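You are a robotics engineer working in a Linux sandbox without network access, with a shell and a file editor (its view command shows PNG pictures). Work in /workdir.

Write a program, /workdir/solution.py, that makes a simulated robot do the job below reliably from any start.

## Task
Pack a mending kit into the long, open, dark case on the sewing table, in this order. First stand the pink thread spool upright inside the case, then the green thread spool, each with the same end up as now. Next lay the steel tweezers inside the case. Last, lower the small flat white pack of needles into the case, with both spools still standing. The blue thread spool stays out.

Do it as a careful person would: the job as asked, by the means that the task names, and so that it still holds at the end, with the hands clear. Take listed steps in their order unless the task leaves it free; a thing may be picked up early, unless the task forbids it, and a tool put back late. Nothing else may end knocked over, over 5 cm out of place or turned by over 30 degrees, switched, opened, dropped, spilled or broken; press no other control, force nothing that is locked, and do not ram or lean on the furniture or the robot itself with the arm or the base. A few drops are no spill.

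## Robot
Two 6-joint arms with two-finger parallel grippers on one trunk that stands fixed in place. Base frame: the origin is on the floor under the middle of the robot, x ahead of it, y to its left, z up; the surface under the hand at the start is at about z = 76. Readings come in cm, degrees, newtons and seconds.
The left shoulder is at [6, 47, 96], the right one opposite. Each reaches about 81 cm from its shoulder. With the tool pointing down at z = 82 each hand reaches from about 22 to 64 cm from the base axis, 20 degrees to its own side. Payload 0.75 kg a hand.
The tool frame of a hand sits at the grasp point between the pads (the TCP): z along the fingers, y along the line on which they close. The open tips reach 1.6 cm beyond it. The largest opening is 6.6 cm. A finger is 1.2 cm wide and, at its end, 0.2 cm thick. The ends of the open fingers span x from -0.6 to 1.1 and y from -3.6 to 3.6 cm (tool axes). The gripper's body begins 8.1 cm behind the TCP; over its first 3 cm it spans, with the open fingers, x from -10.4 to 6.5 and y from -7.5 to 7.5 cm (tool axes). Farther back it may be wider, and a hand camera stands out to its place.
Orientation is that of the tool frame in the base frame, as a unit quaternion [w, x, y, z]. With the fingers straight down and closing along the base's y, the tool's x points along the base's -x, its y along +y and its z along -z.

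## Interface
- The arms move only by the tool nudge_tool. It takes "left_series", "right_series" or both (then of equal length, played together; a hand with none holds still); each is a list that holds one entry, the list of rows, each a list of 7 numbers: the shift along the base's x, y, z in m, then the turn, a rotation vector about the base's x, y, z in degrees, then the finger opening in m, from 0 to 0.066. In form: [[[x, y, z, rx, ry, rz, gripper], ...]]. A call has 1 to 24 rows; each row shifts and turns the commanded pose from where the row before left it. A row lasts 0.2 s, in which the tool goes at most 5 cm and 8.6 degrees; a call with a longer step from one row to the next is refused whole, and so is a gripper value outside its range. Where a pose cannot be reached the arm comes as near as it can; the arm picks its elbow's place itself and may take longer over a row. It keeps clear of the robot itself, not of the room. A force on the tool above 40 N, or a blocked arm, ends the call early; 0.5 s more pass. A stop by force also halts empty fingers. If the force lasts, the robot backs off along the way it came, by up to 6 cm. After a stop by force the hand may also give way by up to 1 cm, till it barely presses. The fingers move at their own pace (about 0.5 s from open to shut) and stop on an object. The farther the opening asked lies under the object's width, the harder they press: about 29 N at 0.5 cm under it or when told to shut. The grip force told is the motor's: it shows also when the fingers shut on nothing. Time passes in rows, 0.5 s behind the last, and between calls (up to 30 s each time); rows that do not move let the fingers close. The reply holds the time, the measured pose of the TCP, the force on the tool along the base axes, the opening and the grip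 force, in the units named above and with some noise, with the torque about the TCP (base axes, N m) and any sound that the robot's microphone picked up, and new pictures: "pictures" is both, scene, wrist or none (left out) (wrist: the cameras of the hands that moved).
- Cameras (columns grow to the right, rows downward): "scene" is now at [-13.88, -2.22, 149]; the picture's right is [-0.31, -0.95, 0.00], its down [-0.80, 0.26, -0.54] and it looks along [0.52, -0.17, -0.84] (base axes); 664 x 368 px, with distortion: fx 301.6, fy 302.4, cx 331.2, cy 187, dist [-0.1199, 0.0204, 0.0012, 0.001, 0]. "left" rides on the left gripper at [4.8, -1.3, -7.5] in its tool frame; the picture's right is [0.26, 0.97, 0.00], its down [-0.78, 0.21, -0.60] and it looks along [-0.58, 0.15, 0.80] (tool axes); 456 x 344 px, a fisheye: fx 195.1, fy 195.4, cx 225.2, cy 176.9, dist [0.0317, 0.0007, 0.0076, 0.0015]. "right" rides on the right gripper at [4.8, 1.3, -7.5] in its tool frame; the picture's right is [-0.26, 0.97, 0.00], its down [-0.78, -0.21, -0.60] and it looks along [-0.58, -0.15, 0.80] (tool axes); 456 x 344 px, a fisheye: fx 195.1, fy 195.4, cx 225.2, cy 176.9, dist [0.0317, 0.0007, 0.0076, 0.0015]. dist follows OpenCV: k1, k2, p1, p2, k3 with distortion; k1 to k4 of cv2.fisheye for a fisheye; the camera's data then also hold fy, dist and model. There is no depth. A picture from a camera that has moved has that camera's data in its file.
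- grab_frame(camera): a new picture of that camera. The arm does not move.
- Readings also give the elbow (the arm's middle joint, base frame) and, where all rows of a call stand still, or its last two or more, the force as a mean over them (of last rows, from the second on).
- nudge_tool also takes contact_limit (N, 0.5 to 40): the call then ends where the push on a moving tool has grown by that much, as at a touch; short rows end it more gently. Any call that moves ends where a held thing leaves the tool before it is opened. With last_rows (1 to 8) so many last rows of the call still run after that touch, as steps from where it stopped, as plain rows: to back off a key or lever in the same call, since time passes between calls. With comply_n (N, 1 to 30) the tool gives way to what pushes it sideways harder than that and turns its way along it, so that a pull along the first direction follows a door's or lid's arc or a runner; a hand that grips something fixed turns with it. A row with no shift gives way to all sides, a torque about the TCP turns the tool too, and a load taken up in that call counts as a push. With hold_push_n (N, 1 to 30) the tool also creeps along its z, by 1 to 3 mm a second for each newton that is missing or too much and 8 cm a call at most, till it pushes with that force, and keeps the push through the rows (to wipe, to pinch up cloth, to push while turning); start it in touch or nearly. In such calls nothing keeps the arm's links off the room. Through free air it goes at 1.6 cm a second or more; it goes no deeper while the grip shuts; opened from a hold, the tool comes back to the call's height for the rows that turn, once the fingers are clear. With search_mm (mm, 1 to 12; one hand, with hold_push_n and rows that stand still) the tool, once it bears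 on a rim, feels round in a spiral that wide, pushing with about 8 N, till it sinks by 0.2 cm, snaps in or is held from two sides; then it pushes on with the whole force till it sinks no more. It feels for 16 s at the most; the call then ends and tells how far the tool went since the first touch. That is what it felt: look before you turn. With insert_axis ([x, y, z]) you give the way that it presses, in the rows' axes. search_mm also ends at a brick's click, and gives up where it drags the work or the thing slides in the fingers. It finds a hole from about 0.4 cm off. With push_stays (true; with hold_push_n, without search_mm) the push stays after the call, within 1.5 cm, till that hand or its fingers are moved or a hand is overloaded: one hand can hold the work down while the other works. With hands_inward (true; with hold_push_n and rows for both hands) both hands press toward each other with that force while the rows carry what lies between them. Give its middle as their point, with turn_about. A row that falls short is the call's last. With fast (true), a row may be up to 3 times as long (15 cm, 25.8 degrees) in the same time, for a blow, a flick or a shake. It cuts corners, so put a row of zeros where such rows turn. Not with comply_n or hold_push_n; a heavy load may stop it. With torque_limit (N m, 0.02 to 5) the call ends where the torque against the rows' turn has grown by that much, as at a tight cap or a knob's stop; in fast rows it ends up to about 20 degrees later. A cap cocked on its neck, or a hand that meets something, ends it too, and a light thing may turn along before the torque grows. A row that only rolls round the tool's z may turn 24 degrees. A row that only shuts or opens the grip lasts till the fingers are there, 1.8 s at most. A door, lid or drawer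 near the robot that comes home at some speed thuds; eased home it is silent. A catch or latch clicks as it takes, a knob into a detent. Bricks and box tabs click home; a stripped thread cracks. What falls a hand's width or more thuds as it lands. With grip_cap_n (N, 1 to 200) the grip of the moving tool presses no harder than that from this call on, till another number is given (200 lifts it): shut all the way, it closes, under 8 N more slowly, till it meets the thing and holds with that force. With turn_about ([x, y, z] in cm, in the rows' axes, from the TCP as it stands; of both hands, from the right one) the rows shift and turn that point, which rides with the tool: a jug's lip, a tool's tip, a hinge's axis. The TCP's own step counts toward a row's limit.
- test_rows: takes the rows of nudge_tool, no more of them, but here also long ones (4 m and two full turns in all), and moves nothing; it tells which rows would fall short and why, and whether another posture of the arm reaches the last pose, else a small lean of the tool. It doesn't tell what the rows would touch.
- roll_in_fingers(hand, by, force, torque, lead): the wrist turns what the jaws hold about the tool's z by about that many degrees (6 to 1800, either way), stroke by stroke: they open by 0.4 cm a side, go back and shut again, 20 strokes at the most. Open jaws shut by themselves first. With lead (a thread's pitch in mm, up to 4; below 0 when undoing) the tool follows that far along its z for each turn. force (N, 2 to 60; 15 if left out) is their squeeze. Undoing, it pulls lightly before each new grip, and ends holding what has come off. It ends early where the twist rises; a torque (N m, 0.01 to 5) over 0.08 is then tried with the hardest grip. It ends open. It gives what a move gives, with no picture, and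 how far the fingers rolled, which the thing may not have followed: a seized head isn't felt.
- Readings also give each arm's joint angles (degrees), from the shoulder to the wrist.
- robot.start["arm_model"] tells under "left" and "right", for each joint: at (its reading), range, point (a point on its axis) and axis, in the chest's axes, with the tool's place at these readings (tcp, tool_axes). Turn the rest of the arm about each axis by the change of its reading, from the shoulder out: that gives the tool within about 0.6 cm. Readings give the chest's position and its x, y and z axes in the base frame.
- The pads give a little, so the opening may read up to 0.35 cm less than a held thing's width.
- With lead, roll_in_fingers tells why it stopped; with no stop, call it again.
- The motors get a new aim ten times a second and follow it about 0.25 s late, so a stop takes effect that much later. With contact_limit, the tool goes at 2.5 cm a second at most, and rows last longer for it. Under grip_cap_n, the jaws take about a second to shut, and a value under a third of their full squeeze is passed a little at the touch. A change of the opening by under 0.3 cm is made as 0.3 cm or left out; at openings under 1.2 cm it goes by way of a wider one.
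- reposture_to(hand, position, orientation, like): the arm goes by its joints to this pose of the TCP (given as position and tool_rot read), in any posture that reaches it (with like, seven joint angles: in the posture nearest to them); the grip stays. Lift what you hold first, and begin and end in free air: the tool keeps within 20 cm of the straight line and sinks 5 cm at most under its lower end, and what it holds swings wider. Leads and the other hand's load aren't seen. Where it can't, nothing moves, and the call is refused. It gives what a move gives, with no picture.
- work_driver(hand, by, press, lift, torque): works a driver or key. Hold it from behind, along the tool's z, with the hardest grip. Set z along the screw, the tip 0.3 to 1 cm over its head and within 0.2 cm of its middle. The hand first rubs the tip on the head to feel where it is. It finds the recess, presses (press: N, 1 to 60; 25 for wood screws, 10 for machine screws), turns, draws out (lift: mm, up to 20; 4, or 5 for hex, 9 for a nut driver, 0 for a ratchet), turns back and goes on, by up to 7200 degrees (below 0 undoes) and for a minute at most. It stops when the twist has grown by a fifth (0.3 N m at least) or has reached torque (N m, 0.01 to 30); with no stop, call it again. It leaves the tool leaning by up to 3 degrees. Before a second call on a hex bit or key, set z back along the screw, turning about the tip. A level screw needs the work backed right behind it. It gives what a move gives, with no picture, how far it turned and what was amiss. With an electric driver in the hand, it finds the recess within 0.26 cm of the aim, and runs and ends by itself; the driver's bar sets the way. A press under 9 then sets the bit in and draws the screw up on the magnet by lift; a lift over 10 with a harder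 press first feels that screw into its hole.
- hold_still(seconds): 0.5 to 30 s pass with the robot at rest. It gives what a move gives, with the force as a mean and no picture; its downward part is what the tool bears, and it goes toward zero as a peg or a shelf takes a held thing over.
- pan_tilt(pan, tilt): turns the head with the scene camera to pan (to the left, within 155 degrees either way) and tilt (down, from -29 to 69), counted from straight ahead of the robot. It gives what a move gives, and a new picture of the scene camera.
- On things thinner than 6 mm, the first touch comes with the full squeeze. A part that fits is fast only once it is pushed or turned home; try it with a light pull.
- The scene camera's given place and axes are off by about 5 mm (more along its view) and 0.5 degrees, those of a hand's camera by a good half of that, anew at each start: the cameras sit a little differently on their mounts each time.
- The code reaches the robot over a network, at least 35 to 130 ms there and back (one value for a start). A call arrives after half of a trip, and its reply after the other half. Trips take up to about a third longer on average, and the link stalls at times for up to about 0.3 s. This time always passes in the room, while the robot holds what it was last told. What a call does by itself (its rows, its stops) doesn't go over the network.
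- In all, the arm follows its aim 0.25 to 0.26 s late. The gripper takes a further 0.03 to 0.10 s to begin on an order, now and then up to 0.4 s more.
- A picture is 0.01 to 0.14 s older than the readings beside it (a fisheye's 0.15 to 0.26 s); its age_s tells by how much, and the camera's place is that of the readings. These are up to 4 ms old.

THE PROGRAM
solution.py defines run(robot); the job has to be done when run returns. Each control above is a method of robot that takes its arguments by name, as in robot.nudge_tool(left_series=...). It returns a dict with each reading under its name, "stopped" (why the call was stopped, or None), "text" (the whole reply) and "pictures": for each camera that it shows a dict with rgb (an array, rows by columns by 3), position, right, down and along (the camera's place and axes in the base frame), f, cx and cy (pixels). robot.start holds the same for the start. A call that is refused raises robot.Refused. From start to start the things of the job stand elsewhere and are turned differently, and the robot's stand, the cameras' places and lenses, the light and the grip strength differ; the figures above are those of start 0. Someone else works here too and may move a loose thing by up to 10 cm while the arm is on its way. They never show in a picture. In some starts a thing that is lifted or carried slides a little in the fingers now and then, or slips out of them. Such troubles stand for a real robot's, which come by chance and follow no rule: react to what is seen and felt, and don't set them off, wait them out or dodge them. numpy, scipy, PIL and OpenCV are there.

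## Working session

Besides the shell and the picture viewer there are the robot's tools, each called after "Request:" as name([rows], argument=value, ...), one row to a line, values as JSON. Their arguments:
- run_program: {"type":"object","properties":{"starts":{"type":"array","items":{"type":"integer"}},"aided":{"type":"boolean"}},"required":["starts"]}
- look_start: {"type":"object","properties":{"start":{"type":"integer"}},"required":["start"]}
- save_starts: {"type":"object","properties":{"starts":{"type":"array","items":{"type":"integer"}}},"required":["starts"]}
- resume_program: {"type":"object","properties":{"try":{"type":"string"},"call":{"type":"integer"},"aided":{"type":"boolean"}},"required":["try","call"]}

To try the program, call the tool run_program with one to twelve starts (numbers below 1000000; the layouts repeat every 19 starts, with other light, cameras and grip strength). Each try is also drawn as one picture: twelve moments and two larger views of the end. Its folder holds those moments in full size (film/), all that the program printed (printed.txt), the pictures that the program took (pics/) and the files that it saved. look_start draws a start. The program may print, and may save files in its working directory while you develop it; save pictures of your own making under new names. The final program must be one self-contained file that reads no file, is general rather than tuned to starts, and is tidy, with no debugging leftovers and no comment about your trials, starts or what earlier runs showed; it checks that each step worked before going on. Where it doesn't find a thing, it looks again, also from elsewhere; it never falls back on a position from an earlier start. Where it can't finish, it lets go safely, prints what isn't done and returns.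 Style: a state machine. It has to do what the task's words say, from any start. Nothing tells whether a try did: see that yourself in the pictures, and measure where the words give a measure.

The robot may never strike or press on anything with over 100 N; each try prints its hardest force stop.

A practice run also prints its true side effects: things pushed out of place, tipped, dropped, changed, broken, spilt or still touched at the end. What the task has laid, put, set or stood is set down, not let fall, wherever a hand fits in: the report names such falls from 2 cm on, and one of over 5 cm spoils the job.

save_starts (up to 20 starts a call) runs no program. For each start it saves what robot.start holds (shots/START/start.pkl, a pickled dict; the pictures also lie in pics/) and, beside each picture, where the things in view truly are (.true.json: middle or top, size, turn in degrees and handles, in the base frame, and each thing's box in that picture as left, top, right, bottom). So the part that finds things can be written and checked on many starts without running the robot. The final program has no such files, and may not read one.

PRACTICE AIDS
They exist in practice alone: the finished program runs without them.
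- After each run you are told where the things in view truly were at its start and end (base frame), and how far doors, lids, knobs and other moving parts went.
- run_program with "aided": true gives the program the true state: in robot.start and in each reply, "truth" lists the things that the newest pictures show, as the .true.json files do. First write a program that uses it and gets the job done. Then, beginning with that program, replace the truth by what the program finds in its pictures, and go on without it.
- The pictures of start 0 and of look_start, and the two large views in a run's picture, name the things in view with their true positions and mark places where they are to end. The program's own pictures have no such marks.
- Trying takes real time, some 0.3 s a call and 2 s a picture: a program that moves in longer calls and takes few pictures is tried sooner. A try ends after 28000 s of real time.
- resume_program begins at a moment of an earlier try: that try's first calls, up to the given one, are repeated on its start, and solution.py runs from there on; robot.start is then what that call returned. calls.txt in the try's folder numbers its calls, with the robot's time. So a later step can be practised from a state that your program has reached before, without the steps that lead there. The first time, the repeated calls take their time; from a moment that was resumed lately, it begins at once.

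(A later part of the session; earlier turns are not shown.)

View /workdir/runs/019_start105/film.png

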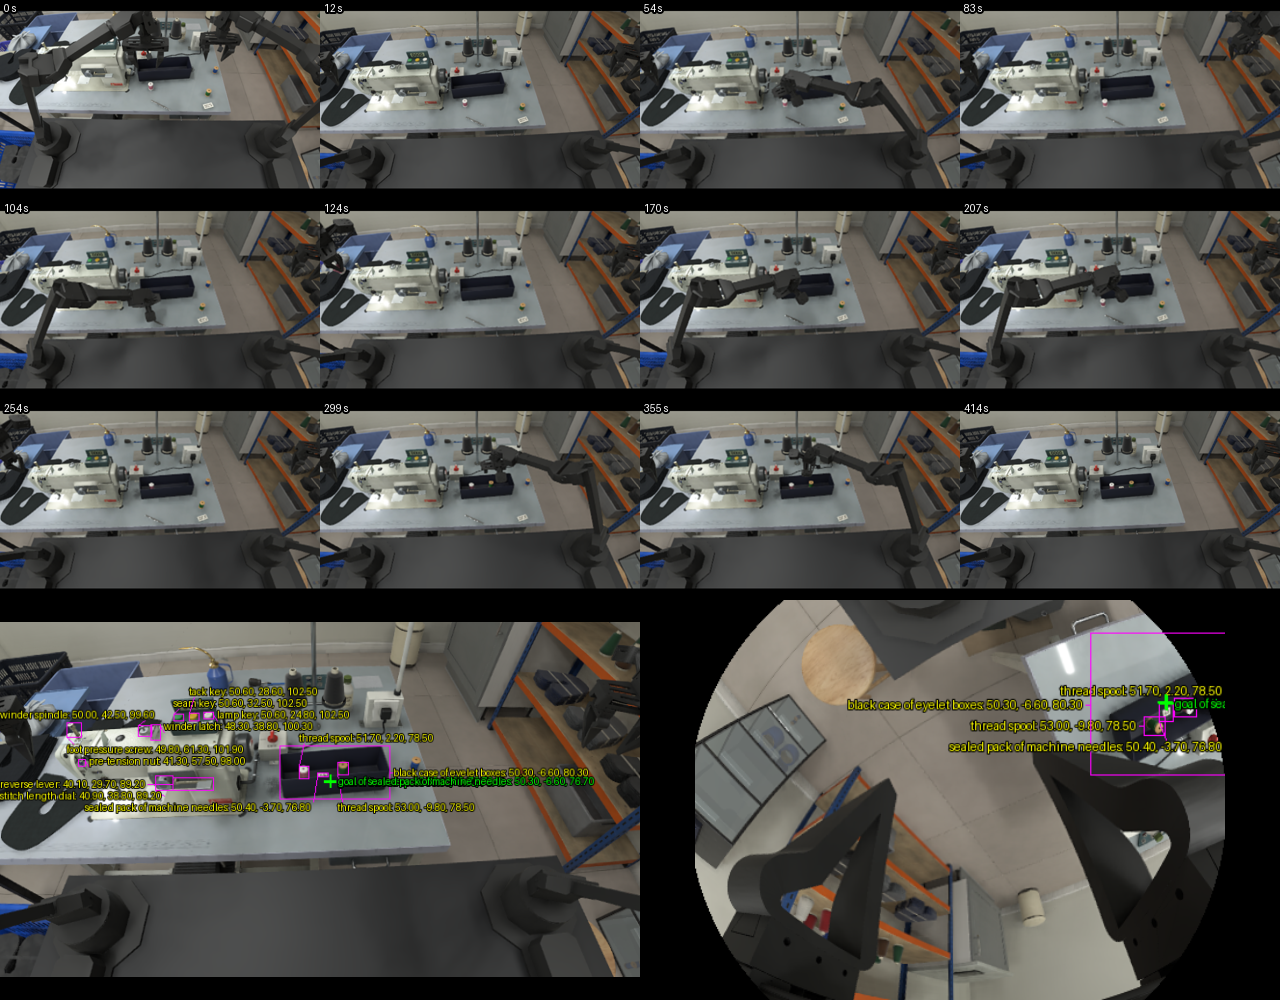

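View /workdir/runs/019_start104/film.png

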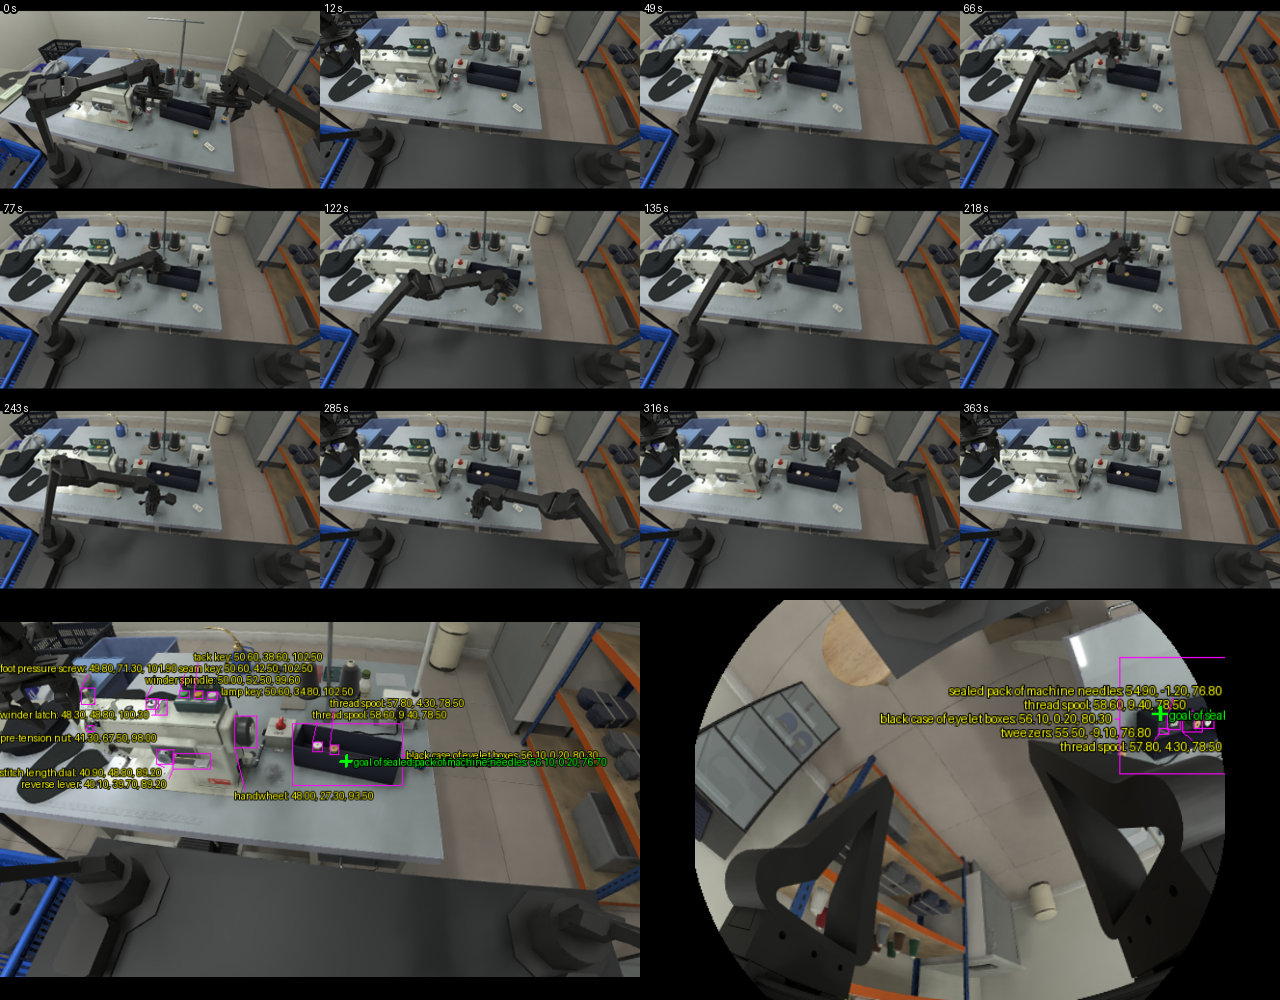

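```bash
cd /workdir && head -c 600 runs/019_start105/calls.txt; echo; grep -n -i "stop" runs/019_start105/calls.txt | cut -c1-400 | head; ls runs/019_start105/pics | head -80 | tr '\n' ' '; cat calls.py
```

```text
1 0.8 s reposture_to
2 4.8 s nudge_tool
3 5.5 s reposture_to
4 8.9 s nudge_tool
5 10.1 s pan_tilt
6 11.8 s pan_tilt
7 43.2 s nudge_tool
8 48.6 s nudge_tool
9 51.2 s nudge_tool
10 51.9 s nudge_tool
11 53.9 s nudge_tool
12 54.6 s nudge_tool
13 56.4 s nudge_tool
14 57.8 s nudge_tool
15 59.2 s nudge_tool
16 60.4 s nudge_tool
17 61.3 s reposture_to
18 62.8 s nudge_tool
19 64.2 s nudge_tool
20 65.0 s nudge_tool
21 67.4 s nudge_tool
22 68.2 s nudge_tool
23 83.3 s nudge_tool
24 85.3 s nudge_tool
25 86.6 s nudge_tool
26 92.0 s nudge_tool
27 94.2 s nudge_tool
28 95.0 s nudge_tool
29 97.6 s nudge_tool
30
000_left.json 000_left.png 000_right.json 000_right.png 000_scene.json 000_scene.png 006_scene.json 006_scene.png 007_scene.json 007_scene.png 013_right.json 013_right.png 016_right.json 016_right.png 025_right.json 025_right.png 028_right.json 028_right.png 036_left.json 036_left.png 039_left.json 039_left.png 048_left.json 048_left.png 052_left.json 052_left.png 058_scene.json 058_scene.png 060_left.json 060_left.png 063_left.json 063_left.png 066_left.json 066_left.png 069_left.json 069_left.png 079_left.json 079_left.png 084_left.json 084_left.png 086_left.json 086_left.png 094_left.json 094_left.png 097_left.json 097_left.png 106_left.json 106_left.png 112_right.json 112_right.png 114_right.json 114_right.png 123_right.json 123_right.png 127_right.json 127_right.png 138_right.json 138_right.png 141_right.json 141_right.png 144_right.json 144_right.png 151_right.json 151_right.png 156_right.json 156_right.png 164_right.json 164_right.png 168_right.json 168_right.png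 171_right.json 171_right.png 173_right.json 173_right.png 181_right.json 181_right.png 185_right.json 185_right.png 195_right.json 195_right.png import sys,pickle,types,numpy as np,core as C
np.set_printoptions(precision=1,suppress=True,linewidth=170,sign=' ')
log=pickle.load(open(f'runs/{sys.argv[1]}/log.pkl','rb')); arms={h:C.Arm(types.SimpleNamespace(start=log[0][2]),h) for h in C.HANDS}
for i,(k,a,r,m) in enumerate(log[:int(sys.argv[3])+1]):
    if not isinstance(r,dict): print(i,k,r[:150]); continue
    for arm in arms.values(): arm.read(r)
    h=a.get('hand') or [x for x in C.HANDS if x+'_series' in a]
    if i<int(sys.argv[2]) or not h: continue
    h=h if isinstance(h,str) else h[0]; rows=np.array(a.get(h+'_series',[[[0]*7]])[0]); A=arms[h]
    print(i,m['tag'][:4],h[0],k[:3],len(rows),rows[:,:3].sum(0)*100,'pos',A.position,'F',np.array(r[h+'_contact_force']).round(0),'o',A.opening,'q',A.joints.round(0),(r['stopped'] or '')[:40])
```

```bash
cd /workdir && cat src/p5*.py
```

```text
# ------------------------------------------------------------------------------------------ the job

MAX_GRASPS = 30
MAX_SETBACKS = 8        # with nothing packed in between
SQUEEZE = 22            # newtons
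# Where the head looks for the machine, as (pan, tilt).
GLANCES = ((0, 50), (35, 42), (-35, 42), (0, 35), (70, 42), (-70, 42))
# The middle of the free part of the table, and points that together cover the table, in the machine's frame.
WORK_AREA = np.array([-6., -20, TABLE])
LOOKOUTS = np.vstack([grid((-14, 0, 13), (-9, -27, -45), [TABLE + 1]), grid([-14], (10, 28, 45), [TABLE + 1])])


class Job:
    """The state machine. Each state does one step, checks it, and returns the next state."""

    def __init__(self, robot):
        self.robot = robot
        self.rng = np.random.default_rng(0)
        self.world = World(self.rng)
        self.arms = {hand: Arm(robot, hand) for hand in HANDS}
        self.rest = {hand: self.rest_posture(arm) for hand, arm in self.arms.items()}
        self.first_views = [(robot.start['pictures'][hand], Arm(robot, hand)) for hand in HANDS]
        self.grasps = self.setbacks = 0
        self.packed = []
        self.doubted = set()            # things that have to be seen before the work goes on
        self.eyes = []                  # where the hand cameras have looked from
        self.arm = self.name = None     # the arm at work, and the thing it works on
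        self.pick = self.place = None   # the planned holds
        self.places = {}                # the hands and holds planned for all that is still to be packed
        self.case_then = None           # where the case stood when the place was planned
        self.way = None                 # the hold on whose way out the tool is

    def run(self):
        state = self.survey
        while state:
            try:
                state = state()
            except (Setback, self.robot.Refused) as trouble:
                print(f'Setback: {trouble}')
                self.setbacks += 1
                state = self.recover if self.setbacks <= MAX_SETBACKS else self.give_up

    # States

    def survey(self):
        """Look over the table from the head, with the arms out of the way."""
        for arm in self.arms.values():
            self.park(arm)
        for pan, tilt in GLANCES:
            if 'machine' not in self.world.known:
                self.glance(pan, tilt, ['machine'])
        if 'machine' not in self.world.known:
            raise Setback('cannot find the sewing table')
        x, y, z = from_frame(self.world.pose('machine'), WORK_AREA) - self.robot.start['pictures']['scene']['position']
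        self.glance(*np.degrees([np.arctan2(y, x), np.arctan2(-z, np.hypot(x, y))]), SIZE)
        while self.first_views:
            self.world.look(*self.first_views.pop(), set(SIZE) - self.world.known)
        self.doubted |= {'case', *ORDER} - self.world.known
        if self.world.glimpse is not None:
            self.doubted.add('tweezers')
        return self.calibrate

    def calibrate(self):
        """Let each hand's camera see known things, till it is clear how its tool truly stands."""
        for name in ('case', *ORDER):
            for arm in self.arms.values():
                if name in self.world.known and not self.world.held and self.world.unsure(arm):
                    self.look_at(self.world.spot(name)[:3] + UP, [arm.hand])
        return self.search

    def search(self):
        """Look for what is in doubt with the hand cameras: where it should be, then all over the table."""
        for name in ('case', *ORDER):
            last = self.world.pose(name)
            if self.find(name):
                continue
            if name in SPOOLS or name not in self.packed:
                raise Setback(f'cannot find the {TITLE[name]}')
            # A flat thing that was let go in the case, and is nowhere else, lies hidden there.
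            self.world.reset(name, last, (0.5, 0.5, 5))
            self.doubted.remove(name)
        return self.replan if self.world.held else self.plan

    def plan(self):
        """Choose the hand, the grip and the place for the next thing."""
        self.packed = [name for name in self.packed if self.world.in_case(name)]
        names = [name for name in ORDER if name not in self.packed]
        if not names:
            return self.finish
        self.name, self.grasps = names[0], self.grasps + 1
        if self.grasps > MAX_GRASPS:
            return self.give_up
        grips = {}
        for k, name in enumerate(names):
            solids = self.world.solids(names[:k + 1], self.world.in_case(name))
            grips[name] = {(hand, tilt): entry for hand in HANDS for tilt, entry in
                           table_holds(name, hand, self.world.spot(name), solids, self.rng).items()}
        own = grips[self.name]
        if not own and self.world.in_case(self.name):
            self.packed.append(self.name)
            return self.plan
        if not own:
            raise Setback(f'no way to grip the {TITLE[self.name]}')
        costs = {name: self.grip_costs(found) for name, found in grips.items()}
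        hand, self.place = self.choose(costs)
        grip = hand, self.place[TILT]
        if costs[self.name][grip] >= REGRASP_COST:
            grip, self.place = self.stopover({key: entry[0] for key, entry in own.items()}, grip)
        self.use(grip[0])
        self.pick = own[grip][1]
        return self.approach

    def approach(self):
        """Hover over the thing and look at it again."""
        self.arm.set_grip(pick_opening(self.name))
        self.hover(self.pick)
        self.aim_at_thing(3)
        return self.descend

    def descend(self):
        """Come close to the thing and look once more."""
        self.move_along(self.pick, first_leg(self.name) + 1.5)
        self.aim_at_thing(1.2)
        return self.grasp

    def grasp(self):
        """Take the thing and lift it."""
        self.move_along(self.pick, first_leg(self.name), tolerance=0.2)
        self.touch_down(self.pick, 0)
        self.arm.set_grip(0, grip_cap_n=SQUEEZE)
        self.check_grip()
        self.world.take(self.name, self.arm)
        self.withdraw()
        self.check_grip()
        return self.carry

    def carry(self):
        """Hover over the place, and look at it and at the thing in the fingers."""
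        self.hover(self.place)
        self.aim_at_place()
        return self.lower

    def replan(self):
        """Choose another place for the thing in the hand: in the case, or else on the table."""
        costs = {name: self.grip_costs({}) for name in ORDER if name not in self.packed}
        costs[self.name] = {(self.arm.hand, self.world.held_tilt()): 0.}
        try:
            self.place = self.choose(costs)[1]
        except Setback:
            self.place = self.table_place()
        return self.carry

    def lower(self):
        """Bring the thing close to its support and look once more."""
        self.move_along(self.place, HOVER - 1, tolerance=0.2)
        self.move_along(self.place, 4., tolerance=0.25)
        self.aim_at_place()
        return self.set_down

    def set_down(self):
        """Let the thing touch, open the fingers and draw them out."""
        self.move_along(self.place, 1., tolerance=0.2)
        self.touch_down(self.place, 0.1)
        self.check_grip()
        self.arm.set_grip(self.opening_at(self.place))
        self.world.release()
        if self.place[Z] > TABLE:
            self.packed.append(self.name)
            self.setbacks = 0
        self.doubted |= {self.name, *self.packed}
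        self.withdraw()
        return self.inspect

    def inspect(self):
        """See that the thing is where it was put, and that all that was packed before is still in place."""
        if not self.world.held:
            self.arm.set_grip(FULL_OPEN)
        self.look()
        return self.search

    def finish(self):
        for arm in self.arms.values():
            self.park(arm)
        print('The kit is packed.')

    def recover(self):
        """Get the tool clear after a setback. Then look again: from here, or if that has not helped from afar."""
        if self.world.held and not self.gripping():
            self.world.release()
            self.doubted |= set(self.packed)
        if self.name:
            self.doubted |= {'case', self.name} - {self.world.held}
            if not self.world.held and self.way is not None:
                self.arm.set_grip(self.opening_at(self.way))
            self.withdraw()
        return self.inspect if self.setbacks == 1 and self.arm and self.world.known >= self.doubted else self.survey

    def give_up(self):
        """Tell what is not done, put down what is in the hand, and get clear."""
        undone = [TITLE[name] for name in ORDER if name not in self.packed or name in self.doubted]
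        print('Not packed, or not seen to be: ' + (', '.join(undone) or 'nothing'))
        try:
            self.withdraw()
            if self.world.held and self.gripping():
                self.place = self.table_place()
                self.hover(self.place)
                self.set_down()
            for arm in self.arms.values():
                arm.set_grip(FULL_OPEN)
                self.park(arm)
        except (Setback, self.robot.Refused) as trouble:
            print(f'Could not get clear: {trouble}')

    # Planning

    @staticmethod
    def grip_costs(grips):
        """What each hand and tilt costs beyond the best grip. Any can be had by way of a second grasp."""
        least = min([cost for cost, _ in grips.values()], default=0)
        return {(hand, tilt): min(grips.get((hand, tilt), [np.inf])[0] - least, REGRASP_COST)
                for hand in HANDS for tilt in TILTS}

    def choose(self, grip_costs):
        """The hand and the hold in the case for the first of these things, with room for the others."""
        self.case_then = self.world.pose('case')
        solids = self.world.solids(list(grip_costs), open_case=True)
        self.places = plan_places(grip_costs, self.case_then, solids, self.places, self.rng, self.world.foot(self.name))
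        if self.name not in self.places:
            raise Setback(f'no room in the case for the {TITLE[self.name]}')
        return self.places[self.name]

    def stopover(self, grips, wanted):
        """The grip and the place on the table from which the thing can be taken with the wanted grip."""
        solids = self.world.solids([self.name])
        spots = table_spots(self.name, self.world.pose('machine'), solids, self.world.pose(self.name))
        grip, place = plan_regrasp(self.name, grips, wanted, spots, solids, self.rng)
        if grip is None:
            raise Setback(f'no place on the table to take the {TITLE[self.name]} anew')
        return grip, place

    def table_place(self):
        """A hold that puts the held thing on the table, as near as may be."""
        solids, tilts = self.world.solids(), np.array([self.world.held_tilt()])
        for spot in table_spots(self.name, self.world.pose('machine'), solids, self.arm.position):
            found = table_holds(self.name, self.arm.hand, spot, solids, self.rng, tilts, self.world.foot(self.name), 0)
            for cost, hold in found.values():
                if cost < REGRASP_COST:
                    return hold
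        raise Setback(f'no place on the table for the {TITLE[self.name]}')

    def opening_at(self, hold):
        return release_opening(self.name) if hold[Z] > TABLE else pick_opening(self.name)

    # Moving

    @staticmethod
    def rest_posture(arm):
        """Raised and drawn in, and turned outward so that the head sees the table."""
        outward = np.sign(SHOULDER[arm.hand][1])
        waist = outward * max(outward * arm.joints[0], 15)
        position = SHOULDER[arm.hand] + turn(2, waist) @ [18, 0, 20]
        return inverse(arm.hand, position, tool_axes(waist, 0))

    def park(self, arm):
        rest = self.rest[arm.hand]
        if np.abs(arm.joints - rest).max() < 8:
            return
        if 'machine' in self.world.known:
            self.travel(arm, rest)
        else:
            arm.reposture(arm.joints)
            arm.travel([arm.joints, np.r_[arm.joints[0], rest[1:5], arm.joints[5]], rest])

    def use(self, hand):
        """Work with this hand from now on, with the other one out of the way."""
        if self.arm and self.arm.hand != hand:
            self.park(self.arm)
        self.arm = self.arms[hand]

    def travel(self, arm, goal):
        offsets = self.world.offsets(arm.hand)
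        route = plan_route(arm.hand, arm.joints + offsets, goal, arm.opening, self.world.solids(),
                           self.world.load(), self.rng)
        if route is None:
            raise Setback(f'no free way for the {arm.hand} arm')
        self.way = None
        arm.travel(np.array(route) - offsets)

    def posture(self, hold, back, like):
        """The true joint angles at which the tool is so far back from a hold."""
        pose = hold_pose(self.name, self.arm.hand, hold, back, self.world.foot(self.name))
        return self.world.joints_for(self.arm.hand, *pose, like)

    def reading(self, hold, back):
        return self.posture(hold, back, self.arm.joints) - self.world.offsets(self.arm.hand)

    def distance_to(self, joints):
        return np.linalg.norm(forward(self.arm.hand, joints)[0] - self.arm.position)

    def how_far_back(self, hold):
        return min(np.arange(0, HOVER, 0.15), key=lambda back: self.distance_to(self.reading(hold, back)))

    def hover(self, hold):
        self.travel(self.arm, self.posture(hold, HOVER, self.posture(hold, 0, None)))
        self.way = hold

    def move_along(self, hold, back, tolerance=None):
        """Move on a hold's way out; with a tolerance, go on till the readings agree."""
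        self.way, corner, now = hold, first_leg(self.name), self.how_far_back(hold)
        if min(back, now) + 0.3 < corner < max(back, now) - 0.3:
            self.arm.slide_to(self.reading(hold, corner), 1. if now < corner else 1.5)
        self.arm.slide_to(self.reading(hold, back), 1. if back < corner else 1.5)
        for _ in range(0 if tolerance is None else 3):
            goal = self.reading(hold, min(back, self.how_far_back(hold)))
            if self.distance_to(goal) < tolerance:
                break
            self.arm.slide_to(goal, 1.)

    def touch_down(self, hold, overshoot):
        """Go all the way to a hold. Only the height is corrected there, so that nothing is dragged along."""
        self.move_along(hold, -overshoot)
        goal = self.reading(hold, -overshoot)
        if self.arm.position[2] - forward(self.arm.hand, goal)[0][2] > 0.2 + overshoot:
            self.arm.slide_to(goal, 1.)

    def withdraw(self):
        if self.way is not None:
            self.move_along(self.way, HOVER)

    def gripping(self):
        return 0.5 * SIZE[self.name][1] < self.arm.opening < SIZE[self.name][1] + 0.4

    def check_grip(self):
        if not self.gripping():
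            raise Setback(f'the fingers do not hold the {TITLE[self.name]}')

    # Looking

    def glance(self, pan, tilt, wanted):
        reply = self.robot.pan_tilt(pan=float(pan), tilt=float(np.clip(tilt, 0, 68)))
        self.world.look(reply['pictures']['scene'], None, wanted)

    def look(self, *wanted):
        self.doubted -= set(self.world.look(self.arm.picture(), self.arm, self.doubted.union(wanted)))
        self.eyes.append(self.arm.position + self.arm.axes @ LENS)

    def look_at(self, point, hands=HANDS):
        """Look at a point from a new place, if there is one within reach."""
        arms = [self.arm] if self.world.held else [self.arms[hand] for hand in hands]
        for arm in sorted(arms, key=lambda arm: np.linalg.norm(SHOULDER[arm.hand] - point) - 30 * (arm is self.arm)):
            goal = vantage(arm.hand, arm.joints, point, arm.opening, self.world.solids(),
                           self.world.solids(open_case=True), self.world.load(), self.eyes[-3:], self.rng)
            if goal is not None:
                self.use(arm.hand)
                self.travel(arm, goal)
                return self.look()

    def confirm(self, name):
        """Whether a thing is beyond doubt, after looking at its place from up to three sides."""
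        for _ in range(3):
            if name in self.doubted & self.world.known:
                self.look_at(self.world.spot(name)[:3] + UP)
        return name not in self.doubted

    def find(self, name):
        """Whether a thing is beyond doubt, after looking all over the table and the case if need be."""
        points = list(from_frame(self.world.pose('machine'), LOOKOUTS))
        if 'case' in self.world.known:
            points += list(from_frame(self.world.pose('case'), grid((-7, 7), [0], [FLOOR + 1])))
        last = self.world.pose(name)[:2] if self.world.pose(name).any() else points[0][:2]
        points.sort(key=lambda point: -np.linalg.norm(point[:2] - last))
        while not self.confirm(name):
            self.world.known.discard(name)
            if not points:
                return False
            self.look_at(points.pop())
        return True

    def aim_at_thing(self, leeway):
        """Look, and bring the planned grasp up to date, unless the thing is off by more than the leeway."""
        self.look(self.name)
        spot, hold, is_spool = self.world.spot(self.name), self.pick.copy(), self.name in SPOOLS
        hold[:3] = spot[:3]
        hold[YAW] += 0 if is_spool else wrap(spot[3] - hold[YAW], 180)
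        if self.name in self.world.missed or np.linalg.norm(hold[:2] - self.pick[:2]) > leeway \
                or abs(hold[YAW] - self.pick[YAW]) > 15:
            raise Setback(f'the {TITLE[self.name]} must have been moved')
        steps = np.array([0, 0, 0, 3 * is_spool, 0, 0, is_spool, 0.1, 0.15, 0.15])
        self.pick = self.refit(hold, steps, self.world.solids([self.name], self.world.in_case(self.name)))

    def aim_at_place(self):
        """Look, and bring the planned place up to date."""
        self.look()
        self.check_grip()
        in_case, is_flat = self.place[Z] > TABLE, self.name not in SPOOLS
        hold, case = self.place.copy(), self.world.pose('case')
        hold[TILT] = self.world.held_tilt()
        if in_case:
            hold[:3] = from_frame(case, to_frame(self.case_then, hold[:3]))
            hold[YAW] += case[2] - self.case_then[2]
        if in_case and 'case' in self.world.missed or np.linalg.norm(hold[:2] - self.place[:2]) > 2:
            raise Setback('the case must have been moved')
        steps = np.array([0.25, 0.25, 0.1 * is_flat * in_case, 2, 0, is_flat, is_flat, 0, 0, 0])
        self.place, self.case_then = self.refit(hold, steps, self.world.solids(open_case=in_case)), case

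    def refit(self, hold, steps, solids):
        hold = polish(self.name, self.arm.hand, hold, steps, self.opening_at(hold), solids, self.rng,
                      self.world.foot(self.name))
        if hold is None:
            raise Setback(f'there is too little room round the {TITLE[self.name]}')
        return hold


def run(robot):
    Job(robot).run()
```

Request:
run_program(starts=[110,111,112,113,114,115,116,117,118,119,120,121])

```text
start 110: the program ran to its end; ended at 255 s after 115 calls; force stops 0; side effects: none; picture: runs/020_start110/film.png
truly, at the start (base frame, cm): thread spool middle [32.2, 8.6, 78.1], turned -180.0 degrees; thread spool middle [25.2, -16.9, 78.1], turned 105.0 degrees; tweezers middle [26.0, 17.0, 76.4], turned 114.0 degrees; black case of eyelet boxes middle [47.6, -1.9, 80.3], turned 71.0 degrees; sealed pack of machine needles middle [30.9, 1.7, 76.4], turned -83.0 degrees; handwheel middle [43.0, 27.3, 93.5], turned to 0.0 degrees (shut 0.0, open 360.0); lamp key middle [45.6, 34.8, 102.5], slid to -0.0 (shut 0.0, open 0.3); tack key middle [45.6, 38.7, 102.5], slid to -0.0 (shut 0.0, open 0.3); seam key middle [45.6, 42.5, 102.5], slid to -0.0 (shut 0.0, open 0.3); reverse lever middle [35.1, 39.7, 89.2], turned to -0.0 degrees (shut 0.0, open 22.0); winder latch middle [43.3, 48.8, 100.3], turned to 0.0 degrees (shut 0.0, open 48.0); main switch middle [59.5, 22.0, 82.6], turned to 180.0 degrees (shut 0.0, open 180.0); stitch length dial middle [35.9, 48.8, 89.2], turned to 90.0 degrees (shut 0.0, open 180.0); winder spindle middle [45.0, 52.5, 99.6], turned to 0.0 degrees (shut 0.0, open 360.0); thread spool middle [48.0, -23.0, 78.1], turned -90.0 degrees; thread cone middle [71.5,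 14.5, 92.9], turned -90.0 degrees
truly, at the end (base frame, cm): thread spool middle [42.9, -8.5, 78.5], turned -128.0 degrees; eyelet case top [47.6, -1.9, 76.4], turned 71.0 degrees; thread spool middle [46.8, -10.2, 78.5], turned -155.0 degrees; tweezers middle [50.8, 5.7, 76.8], turned -91.0 degrees; black case of eyelet boxes middle [47.6, -1.9, 80.3], turned 71.0 degrees; sealed pack of machine needles middle [47.9, -2.4, 76.8], turned 70.0 degrees; winder latch middle [43.3, 48.8, 100.3], turned to 0.0 degrees (shut 0.0, open 48.0); pre-tension nut middle [36.3, 67.5, 98.0], turned to 135.0 degrees (shut 0.0, open 270.0); winder spindle middle [45.0, 52.5, 99.6], turned to 0.0 degrees (shut 0.0, open 360.0); seam key middle [45.6, 42.5, 102.5], slid to -0.0 (shut 0.0, open 0.3); tack key middle [45.6, 38.7, 102.5], slid to -0.0 (shut 0.0, open 0.3); stitch length dial middle [35.9, 48.8, 89.2], turned to 90.0 degrees (shut 0.0, open 180.0); lamp key middle [45.6, 34.8, 102.5], slid to -0.0 (shut 0.0, open 0.3); reverse lever middle [35.1, 39.7, 89.2], turned to -0.0 degrees (shut 0.0, open 22.0); foot pressure screw middle [44.8, 71.3, 101.9], turned to 135.0 degrees (shut 0.0, open 270.0); handwheel middle [43.0, 27.3, 93.5], turned to 0.0 degrees (shut 0.0, open 360.0)
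truly, parts that move: handwheel turns from 0 (shut) to 360 (open) degrees: 0 at the start, 0 to 0 on the way, 0 at the end; lamp key slides from 0 (shut) to 3 (open) mm: -0 at the start, -0 to -0 on the way, -0 at the end; tack key slides from 0 (shut) to 3 (open) mm: -0 at the start, -0 to -0 on the way, -0 at the end; seam key slides from 0 (shut) to 3 (open) mm: -0 at the start, -0 to -0 on the way, -0 at the end; reverse lever turns from 0 (shut) to 22 (open) degrees: -0 at the start, -0 to -0 on the way, -0 at the end; winder latch turns from 0 (shut) to 48 (open) degrees: 0 at the start, 0 to 0 on the way, 0 at the end; main switch turns from 0 (shut) to 180 (open) degrees: 180 at the start, 180 to 180 on the way, 180 at the end; stitch length dial turns from 0 (shut) to 180 (open) degrees: 90 at the start, 90 to 90 on the way, 90 at the end
The kit is packed.

start 111: the program ran to its end; ended at 246 s after 112 calls; force stops 0; side effects: none; picture: runs/020_start111/film.png
truly, at the start (base frame, cm): thread spool middle [41.9, 11.1, 78.1], turned 42.0 degrees; thread spool middle [37.6, -19.2, 78.1], turned -85.0 degrees; tweezers middle [34.3, 10.3, 76.4], turned 124.0 degrees; black case of eyelet boxes middle [51.0, -3.0, 80.3], turned -90.0 degrees; sealed pack of machine needles middle [25.9, -16.2, 76.4], turned -75.0 degrees; handwheel middle [43.0, 22.3, 93.5], turned to 0.0 degrees (shut 0.0, open 360.0); lamp key middle [45.6, 29.8, 102.5], slid to -0.0 (shut 0.0, open 0.3); tack key middle [45.6, 33.7, 102.5], slid to -0.0 (shut 0.0, open 0.3); reverse lever middle [35.1, 34.7, 89.2], turned to -0.0 degrees (shut 0.0, open 22.0); seam key middle [45.6, 37.5, 102.5], slid to -0.0 (shut 0.0, open 0.3); winder latch middle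 [43.3, 43.8, 100.3], turned to 0.0 degrees (shut 0.0, open 48.0); stitch length dial middle [35.9, 43.8, 89.2], turned to 90.0 degrees (shut 0.0, open 180.0); main switch middle [59.5, 17.0, 82.6], turned to 180.0 degrees (shut 0.0, open 180.0); winder spindle middle [45.0, 47.5, 99.6], turned to 0.0 degrees (shut 0.0, open 360.0); thread cone middle [71.5, 9.5, 92.9], turned -90.0 degrees; table drawer middle [38.6, -11.0, 66.3], slid to 0.0 (shut 0.0, open 25.0)
truly, at the end (base frame, cm): thread spool middle [53.3, 1.9, 78.5], turned 3.0 degrees; eyelet case top [51.0, -3.0, 76.4], turned -90.0 degrees; thread spool middle [52.3, -4.6, 78.5], turned 112.0 degrees; tweezers middle [50.7, 5.5, 76.8], turned -91.0 degrees; black case of eyelet boxes middle [51.0, -3.0, 80.3], turned -90.0 degrees; sealed pack of machine needles middle [50.4, -11.5, 76.8], turned -92.0 degrees; pre-tension nut middle [36.3, 62.5, 98.0], turned to 135.0 degrees (shut 0.0, open 270.0); winder latch middle [43.3, 43.8, 100.3], turned to 0.0 degrees (shut 0.0, open 48.0); winder spindle middle [45.0, 47.5, 99.6], turned to 0.0 degrees (shut 0.0, open 360.0); foot pressure screw middle [44.8, 66.3, 101.9], turned to 135.0 degrees (shut 0.0, open 270.0); seam key middle [45.6, 37.5, 102.5], slid to -0.0 (shut 0.0, open 0.3); stitch length dial middle [35.9, 43.8, 89.2], turned to 90.0 degrees (shut 0.0, open 180.0); tack key middle [45.6, 33.7, 102.5], slid to -0.0 (shut 0.0, open 0.3); lamp key middle [45.6, 29.8, 102.5], slid to -0.0 (shut 0.0, open 0.3); reverse lever middle [35.1, 34.7, 89.2], turned to -0.0 degrees (shut 0.0, open 22.0); handwheel middle [43.0, 22.3, 93.5], turned to 0.0 degrees (shut 0.0, open 360.0)
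truly, parts that move: handwheel turns from 0 (shut) to 360 (open) degrees: 0 at the start, 0 to 0 on the way, 0 at the end; lamp key slides from 0 (shut) to 3 (open) mm: -0 at the start, -0 to -0 on the way, -0 at the end; tack key slides from 0 (shut) to 3 (open) mm: -0 at the start, -0 to -0 on the way, -0 at the end; reverse lever turns from 0 (shut) to 22 (open) degrees: -0 at the start, -0 to -0 on the way, -0 at the end; seam key slides from 0 (shut) to 3 (open) mm: -0 at the start, -0 to -0 on the way, -0 at the end; winder latch turns from 0 (shut) to 48 (open) degrees: 0 at the start, 0 to 0 on the way, 0 at the end; stitch length dial turns from 0 (shut) to 180 (open) degrees: 90 at the start, 90 to 90 on the way, 90 at the end; main switch turns from 0 (shut) to 180 (open) degrees: 180 at the start, 180 to 180 on the way, 180 at the end
The kit is packed.

start 112: the program ran to its end; ended at 237 s after 108 calls; force stops 0; side effects: none; picture: runs/020_start112/film.png
truly, at the start (base frame, cm): thread spool middle [29.2, 1.9, 78.1], turned -1.0 degrees; eyelet case top [43.4, 0.0, 76.4], turned 89.0 degrees; thread spool middle [29.5, -18.2, 78.1], turned -58.0 degrees; tweezers middle [25.3, 15.7, 76.4], turned 39.0 degrees; black case of eyelet boxes middle [43.4, 0.0, 80.3], turned 89.0 degrees; sealed pack of machine needles middle [32.3, -6.8, 76.4], turned -83.0 degrees; handwheel middle [43.0, 22.3, 93.5], turned to 0.0 degrees (shut 0.0, open 360.0); lamp key middle [45.6, 29.8, 102.5], slid to -0.0 (shut 0.0, open 0.3); tack key middle [45.6, 33.7, 102.5], slid to -0.0 (shut 0.0, open 0.3); seam key middle [45.6, 37.5, 102.5], slid to -0.0 (shut 0.0, open 0.3); reverse lever middle [35.1, 34.7, 89.2], turned to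 -0.0 degrees (shut 0.0, open 22.0); winder latch middle [43.3, 43.8, 100.3], turned to 0.0 degrees (shut 0.0, open 48.0); thread spool middle [48.3, -28.0, 78.1], turned -90.0 degrees; stitch length dial middle [35.9, 43.8, 89.2], turned to 90.0 degrees (shut 0.0, open 180.0); winder spindle middle [45.0, 47.5, 99.6], turned to 0.0 degrees (shut 0.0, open 360.0); main switch middle [59.5, 17.0, 82.6], turned to 180.0 degrees (shut 0.0, open 180.0)
truly, at the end (base frame, cm): thread spool middle [45.7, -9.1, 78.5], turned -158.0 degrees; eyelet case top [43.4, -0.2, 76.4], turned 89.0 degrees; thread spool middle [41.4, -9.2, 78.5], turned -103.0 degrees; tweezers middle [43.6, 7.6, 76.8], turned 88.0 degrees; black case of eyelet boxes middle [43.4, -0.2, 80.3], turned 89.0 degrees; sealed pack of machine needles middle [44.3, -2.3, 76.8], turned 87.0 degrees; pre-tension nut middle [36.3, 62.5, 98.0], turned to 135.0 degrees (shut 0.0, open 270.0); winder latch middle [43.3, 43.8, 100.3], turned to 0.0 degrees (shut 0.0, open 48.0); winder spindle middle [45.0, 47.5, 99.6], turned to 0.0 degrees (shut 0.0, open 360.0); seam key middle [45.6, 37.5, 102.5], slid to -0.0 (shut 0.0, open 0.3); foot pressure screw middle [44.8, 66.3, 101.9], turned to 135.0 degrees (shut 0.0, open 270.0); stitch length dial middle [35.9, 43.8, 89.2], turned to 90.0 degrees (shut 0.0, open 180.0); tack key middle [45.6, 33.7, 102.5], slid to -0.0 (shut 0.0, open 0.3); lamp key middle [45.6, 29.8, 102.5], slid to -0.0 (shut 0.0, open 0.3); reverse lever middle [35.1, 34.7, 89.2], turned to -0.0 degrees (shut 0.0, open 22.0); handwheel middle [43.0, 22.3, 93.5], turned to 0.0 degrees (shut 0.0, open 360.0)
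truly, parts that move: handwheel turns from 0 (shut) to 360 (open) degrees: 0 at the start, 0 to 0 on the way, 0 at the end; lamp key slides from 0 (shut) to 3 (open) mm: -0 at the start, -0 to -0 on the way, -0 at the end; tack key slides from 0 (shut) to 3 (open) mm: -0 at the start, -0 to -0 on the way, -0 at the end; seam key slides from 0 (shut) to 3 (open) mm: -0 at the start, -0 to -0 on the way, -0 at the end; reverse lever turns from 0 (shut) to 22 (open) degrees: -0 at the start, -0 to -0 on the way, -0 at the end; winder latch turns from 0 (shut) to 48 (open) degrees: 0 at the start, 0 to 0 on the way, 0 at the end; stitch length dial turns from 0 (shut) to 180 (open) degrees: 90 at the start, 90 to 90 on the way, 90 at the end; winder spindle turns from 0 (shut) to 360 (open) degrees: 0 at the start, 0 to 0 on the way, 0 at the end
The kit is packed.

start 113: the program ran to its end; ended at 547 s after 214 calls; force stops 1, the hardest at 40 N; side effects: none; picture: runs/020_start113/film.png
truly, at the start (base frame, cm): thread spool middle [46.7, 18.9, 78.1], turned 9.0 degrees; thread spool middle [34.0, -17.9, 78.1], turned -24.0 degrees; tweezers middle [33.2, 19.2, 76.4], turned -106.0 degrees; black case of eyelet boxes middle [52.7, -4.4, 80.3], turned 110.0 degrees; sealed pack of machine needles middle [33.8, -0.4, 76.4], turned 50.0 degrees; handwheel middle [53.0, 22.3, 93.5], turned to 0.0 degrees (shut 0.0, open 360.0); lamp key middle [55.6, 29.8, 102.5], slid to -0.0 (shut 0.0, open 0.3); reverse lever middle [45.1, 34.7, 89.2], turned to -0.0 degrees (shut 0.0, open 22.0); stitch length dial middle [45.9, 43.8, 89.2], turned to 90.0 degrees (shut 0.0, open 180.0); main switch middle [69.5, 17.0, 82.6], turned to 180.0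 degrees (shut 0.0, open 180.0)
truly, at the end (base frame, cm): thread spool middle [58.1, -2.1, 78.5], turned 45.0 degrees; eyelet case top [53.6, 4.1, 76.4], turned 110.0 degrees; thread spool middle [52.9, 14.1, 78.5], turned 43.0 degrees; tweezers middle [51.4, 9.1, 76.8], turned -75.0 degrees; black case of eyelet boxes middle [53.6, 4.1, 80.3], turned 110.0 degrees; sealed pack of machine needles middle [55.2, 0.5, 76.8], turned 125.0 degrees; pre-tension nut middle [46.3, 62.5, 98.0], turned to 135.0 degrees (shut 0.0, open 270.0); winder latch middle [53.3, 43.8, 100.3], turned to 0.0 degrees (shut 0.0, open 48.0); stitch length dial middle [45.9, 43.8, 89.2], turned to 90.0 degrees (shut 0.0, open 180.0); winder spindle middle [55.0, 47.5, 99.6], turned to 0.0 degrees (shut 0.0, open 360.0); foot pressure screw middle [54.8, 66.3, 101.9], turned to 135.0 degrees (shut 0.0, open 270.0); seam key middle [55.6, 37.5, 102.5], slid to -0.0 (shut 0.0, open 0.3); reverse lever middle [45.1, 34.7, 89.2], turned to -0.0 degrees (shut 0.0, open 22.0); tack key middle [55.6, 33.6, 102.5], slid to -0.0 (shut 0.0, open 0.3); lamp key middle [55.6, 29.8, 102.5], slid to -0.0 (shut 0.0, open 0.3)
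truly, parts that move: handwheel turns from 0 (shut) to 360 (open) degrees: 0 at the start, 0 to 0 on the way, 0 at the end; lamp key slides from 0 (shut) to 3 (open) mm: -0 at the start, -0 to -0 on the way, -0 at the end; reverse lever turns from 0 (shut) to 22 (open) degrees: -0 at the start, -0 to -0 on the way, -0 at the end; stitch length dial turns from 0 (shut) to 180 (open) degrees: 90 at the start, 90 to 90 on the way, 90 at the end; main switch turns from 0 (shut) to 180 (open) degrees: 180 at the start, 180 to 180 on the way, 180 at the end; foot pressure screw turns from 0 (shut) to 270 (open) degrees: 135 at the start, 135 to 135 on the way, 135 at the end; pre-tension nut turns from 0 (shut) to 270 (open) degrees: 135 at the start, 135 to 135 on the way, 135 at the end; winder latch turns from 0 (shut) to 48 (open) degrees: 0 at the start, 0 to 0 on the way, 0 at the end
Setback: there is too little room round the pink spool
Setback: the case must have been moved
Setback: there is too little room round the pink spool
The kit is packed.

start 114: the program ran to its end; ended at 330 s after 142 calls; force stops 0; side effects: none; picture: runs/020_start114/film.png
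truly, at the start (base frame, cm): thread spool middle [34.7, 19.1, 78.1], turned 91.0 degrees; eyelet case top [35.9, 1.4, 76.4], turned 11.0 degrees; thread spool middle [40.5, -25.9, 78.1], turned -2.0 degrees; tweezers middle [25.3, 20.6, 76.4], turned -107.0 degrees; black case of eyelet boxes middle [35.9, 1.4, 80.3], turned 11.0 degrees; sealed pack of machine needles middle [23.4, -14.7, 76.4], turned -173.0 degrees; handwheel middle [43.0, 22.3, 93.5], turned to 0.0 degrees (shut 0.0, open 360.0); lamp key middle [45.6, 29.8, 102.5], slid to -0.0 (shut 0.0, open 0.3); tack key middle [45.6, 33.7, 102.5], slid to -0.0 (shut 0.0, open 0.3); reverse lever middle [35.1, 34.7, 89.2], turned to -0.0 degrees (shut 0.0, open 22.0); seam key middle [45.6, 37.5, 102.5], slid to -0.0 (shut 0.0, open 0.3); thread spool middle [50.1, -28.0, 78.1], turned -90.0 degrees; main switch middle [59.5, 17.0, 82.6], turned to 180.0 degrees (shut 0.0, open 180.0); winder latch middle [43.3, 43.8, 100.3], turned to 0.0 degrees (shut 0.0, open 48.0); stitch length dial middle [35.9, 43.8, 89.2], turned to 90.0 degrees (shut 0.0, open 180.0); table drawer middle [38.6, -11.0, 66.3], slid to 0.0 (shut 0.0, open 25.0)
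truly, at the end (base frame, cm): thread spool middle [35.3, -1.2, 78.5], turned -39.0 degrees; eyelet case top [36.1, 1.5, 76.4], turned 11.0 degrees; thread spool middle [34.4, 2.6, 78.5], turned 85.0 degrees; tweezers middle [44.0, 3.1, 76.8], turned 11.0 degrees; black case of eyelet boxes middle [36.1, 1.5, 80.3], turned 11.0 degrees; sealed pack of machine needles middle [27.6, -0.8, 76.8], turned -166.0 degrees; pre-tension nut middle [36.3, 62.5, 98.0], turned to 135.0 degrees (shut 0.0, open 270.0); winder latch middle [43.3, 43.8, 100.3], turned to 0.0 degrees (shut 0.0, open 48.0); winder spindle middle [45.0, 47.5, 99.6], turned to 0.0 degrees (shut 0.0, open 360.0); seam key middle [45.6, 37.5, 102.5], slid to -0.0 (shut 0.0, open 0.3); foot pressure screw middle [44.8, 66.3, 101.9], turned to 135.0 degrees (shut 0.0, open 270.0); stitch length dial middle [35.9, 43.8, 89.2], turned to 90.0 degrees (shut 0.0, open 180.0); tack key middle [45.6, 33.7, 102.5], slid to -0.0 (shut 0.0, open 0.3); tension nut middle [37.0, 62.6, 87.7], turned to 135.0 degrees (shut 0.0, open 270.0); reverse lever middle [35.1, 34.7, 89.2], turned to -0.0 degrees (shut 0.0, open 22.0); lamp key middle [45.6, 29.8, 102.5], slid to -0.0 (shut 0.0, open 0.3)
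truly, parts that move: handwheel turns from 0 (shut) to 360 (open) degrees: 0 at the start, 0 to 0 on the way, 0 at the end; lamp key slides from 0 (shut) to 3 (open) mm: -0 at the start, -0 to -0 on the way, -0 at the end; tack key slides from 0 (shut) to 3 (open) mm: -0 at the start, -0 to -0 on the way, -0 at the end; reverse lever turns from 0 (shut) to 22 (open) degrees: -0 at the start, -0 to -0 on the way, -0 at the end; seam key slides from 0 (shut) to 3 (open) mm: -0 at the start, -0 to -0 on the way, -0 at the end; main switch turns from 0 (shut) to 180 (open) degrees: 180 at the start, 180 to 180 on the way, 180 at the end; winder latch turns from 0 (shut) to 48 (open) degrees: 0 at the start, 0 to 0 on the way, 0 at the end; stitch length dial turns from 0 (shut) to 180 (open) degrees: 90 at the start, 90 to 90 on the way, 90 at the end
Setback: the fingers do not hold the needle pack
Setback: the fingers do not hold the needle pack
The kit is packed.

start 115: the program ran to its end; ended at 251 s after 120 calls; force stops 0; side effects: none; picture: runs/020_start115/film.png
truly, at the start (base frame, cm): thread spool middle [31.6, -1.7, 78.1], turned 88.0 degrees; thread spool middle [40.4, -31.0, 78.1], turned 162.0 degrees; tweezers middle [25.5, 13.3, 76.4], turned 108.0 degrees; black case of eyelet boxes middle [48.6, -9.0, 80.3], turned 90.0 degrees; sealed pack of machine needles middle [26.0, -29.0, 76.4], turned -145.0 degrees; handwheel middle [43.0, 17.3, 93.5], turned to 0.0 degrees (shut 0.0, open 360.0); lamp key middle [45.6, 24.8, 102.5], slid to -0.0 (shut 0.0, open 0.3); tack key middle [45.6, 28.6, 102.5], slid to -0.0 (shut 0.0, open 0.3); reverse lever middle [35.1, 29.7, 89.2], turned to -0.0 degrees (shut 0.0,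 open 22.0); seam key middle [45.6, 32.5, 102.5], slid to -0.0 (shut 0.0, open 0.3); main switch middle [59.5, 12.0, 82.6], turned to 180.0 degrees (shut 0.0, open 180.0); winder latch middle [43.3, 38.8, 100.3], turned to 0.0 degrees (shut 0.0, open 48.0); stitch length dial middle [35.9, 38.8, 89.2], turned to 90.0 degrees (shut 0.0, open 180.0); thread spool middle [48.9, -33.0, 78.1], turned -90.0 degrees; table drawer middle [38.6, -16.0, 66.3], slid to 0.0 (shut 0.0, open 25.0); thread cone middle [71.5, 4.5, 92.9], turned -90.0 degrees
truly, at the end (base frame, cm): thread spool middle [50.7, -11.3, 78.5], turned -150.0 degrees; thread spool middle [46.6, -11.4, 78.5], turned 131.0 degrees; tweezers middle [48.7, -3.1, 76.8], turned 89.0 degrees; black case of eyelet boxes middle [48.6, -9.0, 80.3], turned 90.0 degrees; sealed pack of machine needles middle [48.5, -18.1, 76.8], turned 90.0 degrees; pre-tension nut middle [36.3, 57.5, 98.0], turned to 135.0 degrees (shut 0.0, open 270.0); foot pressure screw middle [44.8, 61.3, 101.9], turned to 135.0 degrees (shut 0.0, open 270.0); winder latch middle [43.3, 38.8, 100.3], turned to 0.0 degrees (shut 0.0, open 48.0); winder spindle middle [45.0, 42.5, 99.6], turned to 0.0 degrees (shut 0.0, open 360.0); tension nut middle [37.1, 57.6, 87.7], turned to 135.0 degrees (shut 0.0, open 270.0); seam key middle [45.6, 32.5, 102.5], slid to -0.0 (shut 0.0, open 0.3); stitch length dial middle [35.9, 38.8, 89.2], turned to 90.0 degrees (shut 0.0, open 180.0); tack key middle [45.6, 28.6, 102.5], slid to -0.0 (shut 0.0, open 0.3); reverse lever middle [35.1, 29.7, 89.2], turned to -0.0 degrees (shut 0.0, open 22.0); lamp key middle [45.6, 24.8, 102.5], slid to -0.0 (shut 0.0, open 0.3); presser foot middle [43.9, 61.2,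 78.4], slid to -0.0 (shut 0.0, open 1.3)
truly, parts that move: handwheel turns from 0 (shut) to 360 (open) degrees: 0 at the start, 0 to 0 on the way, 0 at the end; lamp key slides from 0 (shut) to 3 (open) mm: -0 at the start, -0 to -0 on the way, -0 at the end; tack key slides from 0 (shut) to 3 (open) mm: -0 at the start, -0 to -0 on the way, -0 at the end; reverse lever turns from 0 (shut) to 22 (open) degrees: -0 at the start, -0 to -0 on the way, -0 at the end; seam key slides from 0 (shut) to 3 (open) mm: -0 at the start, -0 to -0 on the way, -0 at the end; main switch turns from 0 (shut) to 180 (open) degrees: 180 at the start, 180 to 180 on the way, 180 at the end; winder latch turns from 0 (shut) to 48 (open) degrees: 0 at the start, 0 to 0 on the way, 0 at the end; stitch length dial turns from 0 (shut) to 180 (open) degrees: 90 at the start, 90 to 90 on the way, 90 at the end
Setback: the pink spool must have been moved
The kit is packed.

start 116: the program ran to its end; ended at 486 s after 187 calls; force stops 0; side effects: none; picture: runs/020_start116/film.png
truly, at the start (base frame, cm): thread spool middle [53.7, 74.7, 78.1], turned 48.0 degrees; thread spool middle [68.4, 33.7, 78.1], turned -97.0 degrees; tweezers middle [44.5, 56.9, 76.4], turned -29.0 degrees; black case of eyelet boxes middle [73.3, 60.5, 80.3], turned -32.0 degrees; sealed pack of machine needles middle [59.6, 47.9, 76.4], turned -105.0 degrees; handwheel middle [50.0, 74.4, 93.5], turned to 0.0 degrees (shut 0.0, open 360.0); lamp key middle [46.5, 81.6, 102.5], slid to -0.0 (shut 0.0, open 0.3); reverse lever middle [35.6, 77.7, 89.2], turned to -0.0 degrees (shut 0.0, open 22.0)
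truly, at the end (base frame, cm): thread spool middle [70.9, 64.6, 78.5], turned 5.0 degrees; eyelet case top [72.8, 60.1, 76.4], turned -31.0 degrees; thread spool middle [65.9, 67.5, 78.5], turned -49.0 degrees; tweezers middle [65.2, 63.4, 76.8], turned -31.0 degrees; black case of eyelet boxes middle [72.8, 60.1, 80.3], turned -31.0 degrees; sealed pack of machine needles middle [73.8, 59.7, 76.8], turned 147.0 degrees; reverse lever middle [35.6, 77.7, 89.2], turned to -0.0 degrees (shut 0.0, open 22.0); lamp key middle [46.5, 81.6, 102.5], slid to -0.0 (shut 0.0, open 0.3); handwheel middle [50.0, 74.4, 93.5], turned to 0.0 degrees (shut 0.0, open 360.0); winder latch middle [35.0, 89.9, 100.3], turned to 0.0 degrees (shut 0.0, open 48.0); stitch length dial middle [29.8, 84.6, 89.2], turned to 90.0 degrees (shut 0.0, open 180.0)
truly, parts that move: handwheel turns from 0 (shut) to 360 (open) degrees: 0 at the start, 0 to 0 on the way, 0 at the end; lamp key slides from 0 (shut) to 3 (open) mm: -0 at the start, -0 to -0 on the way, -0 at the end; reverse lever turns from 0 (shut) to 22 (open) degrees: -0 at the start, -0 to -0 on the way, -0 at the end; tack key slides from 0 (shut) to 3 (open) mm: -0 at the start, -0 to -0 on the way, -0 at the end; seam key slides from 0 (shut) to 3 (open) mm: -0 at the start, -0 to -0 on the way, -0 at the end; winder latch turns from 0 (shut) to 48 (open) degrees: 0 at the start, 0 to 0 on the way, 0 at the end; stitch length dial turns from 0 (shut) to 180 (open) degrees: 90 at the start, 90 to 90 on the way, 90 at the end; main switch turns from 0 (shut) to 180 (open) degrees: 180 at the start, 180 to 180 on the way, 180 at the end
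Setback: there is too little room round the pink spool
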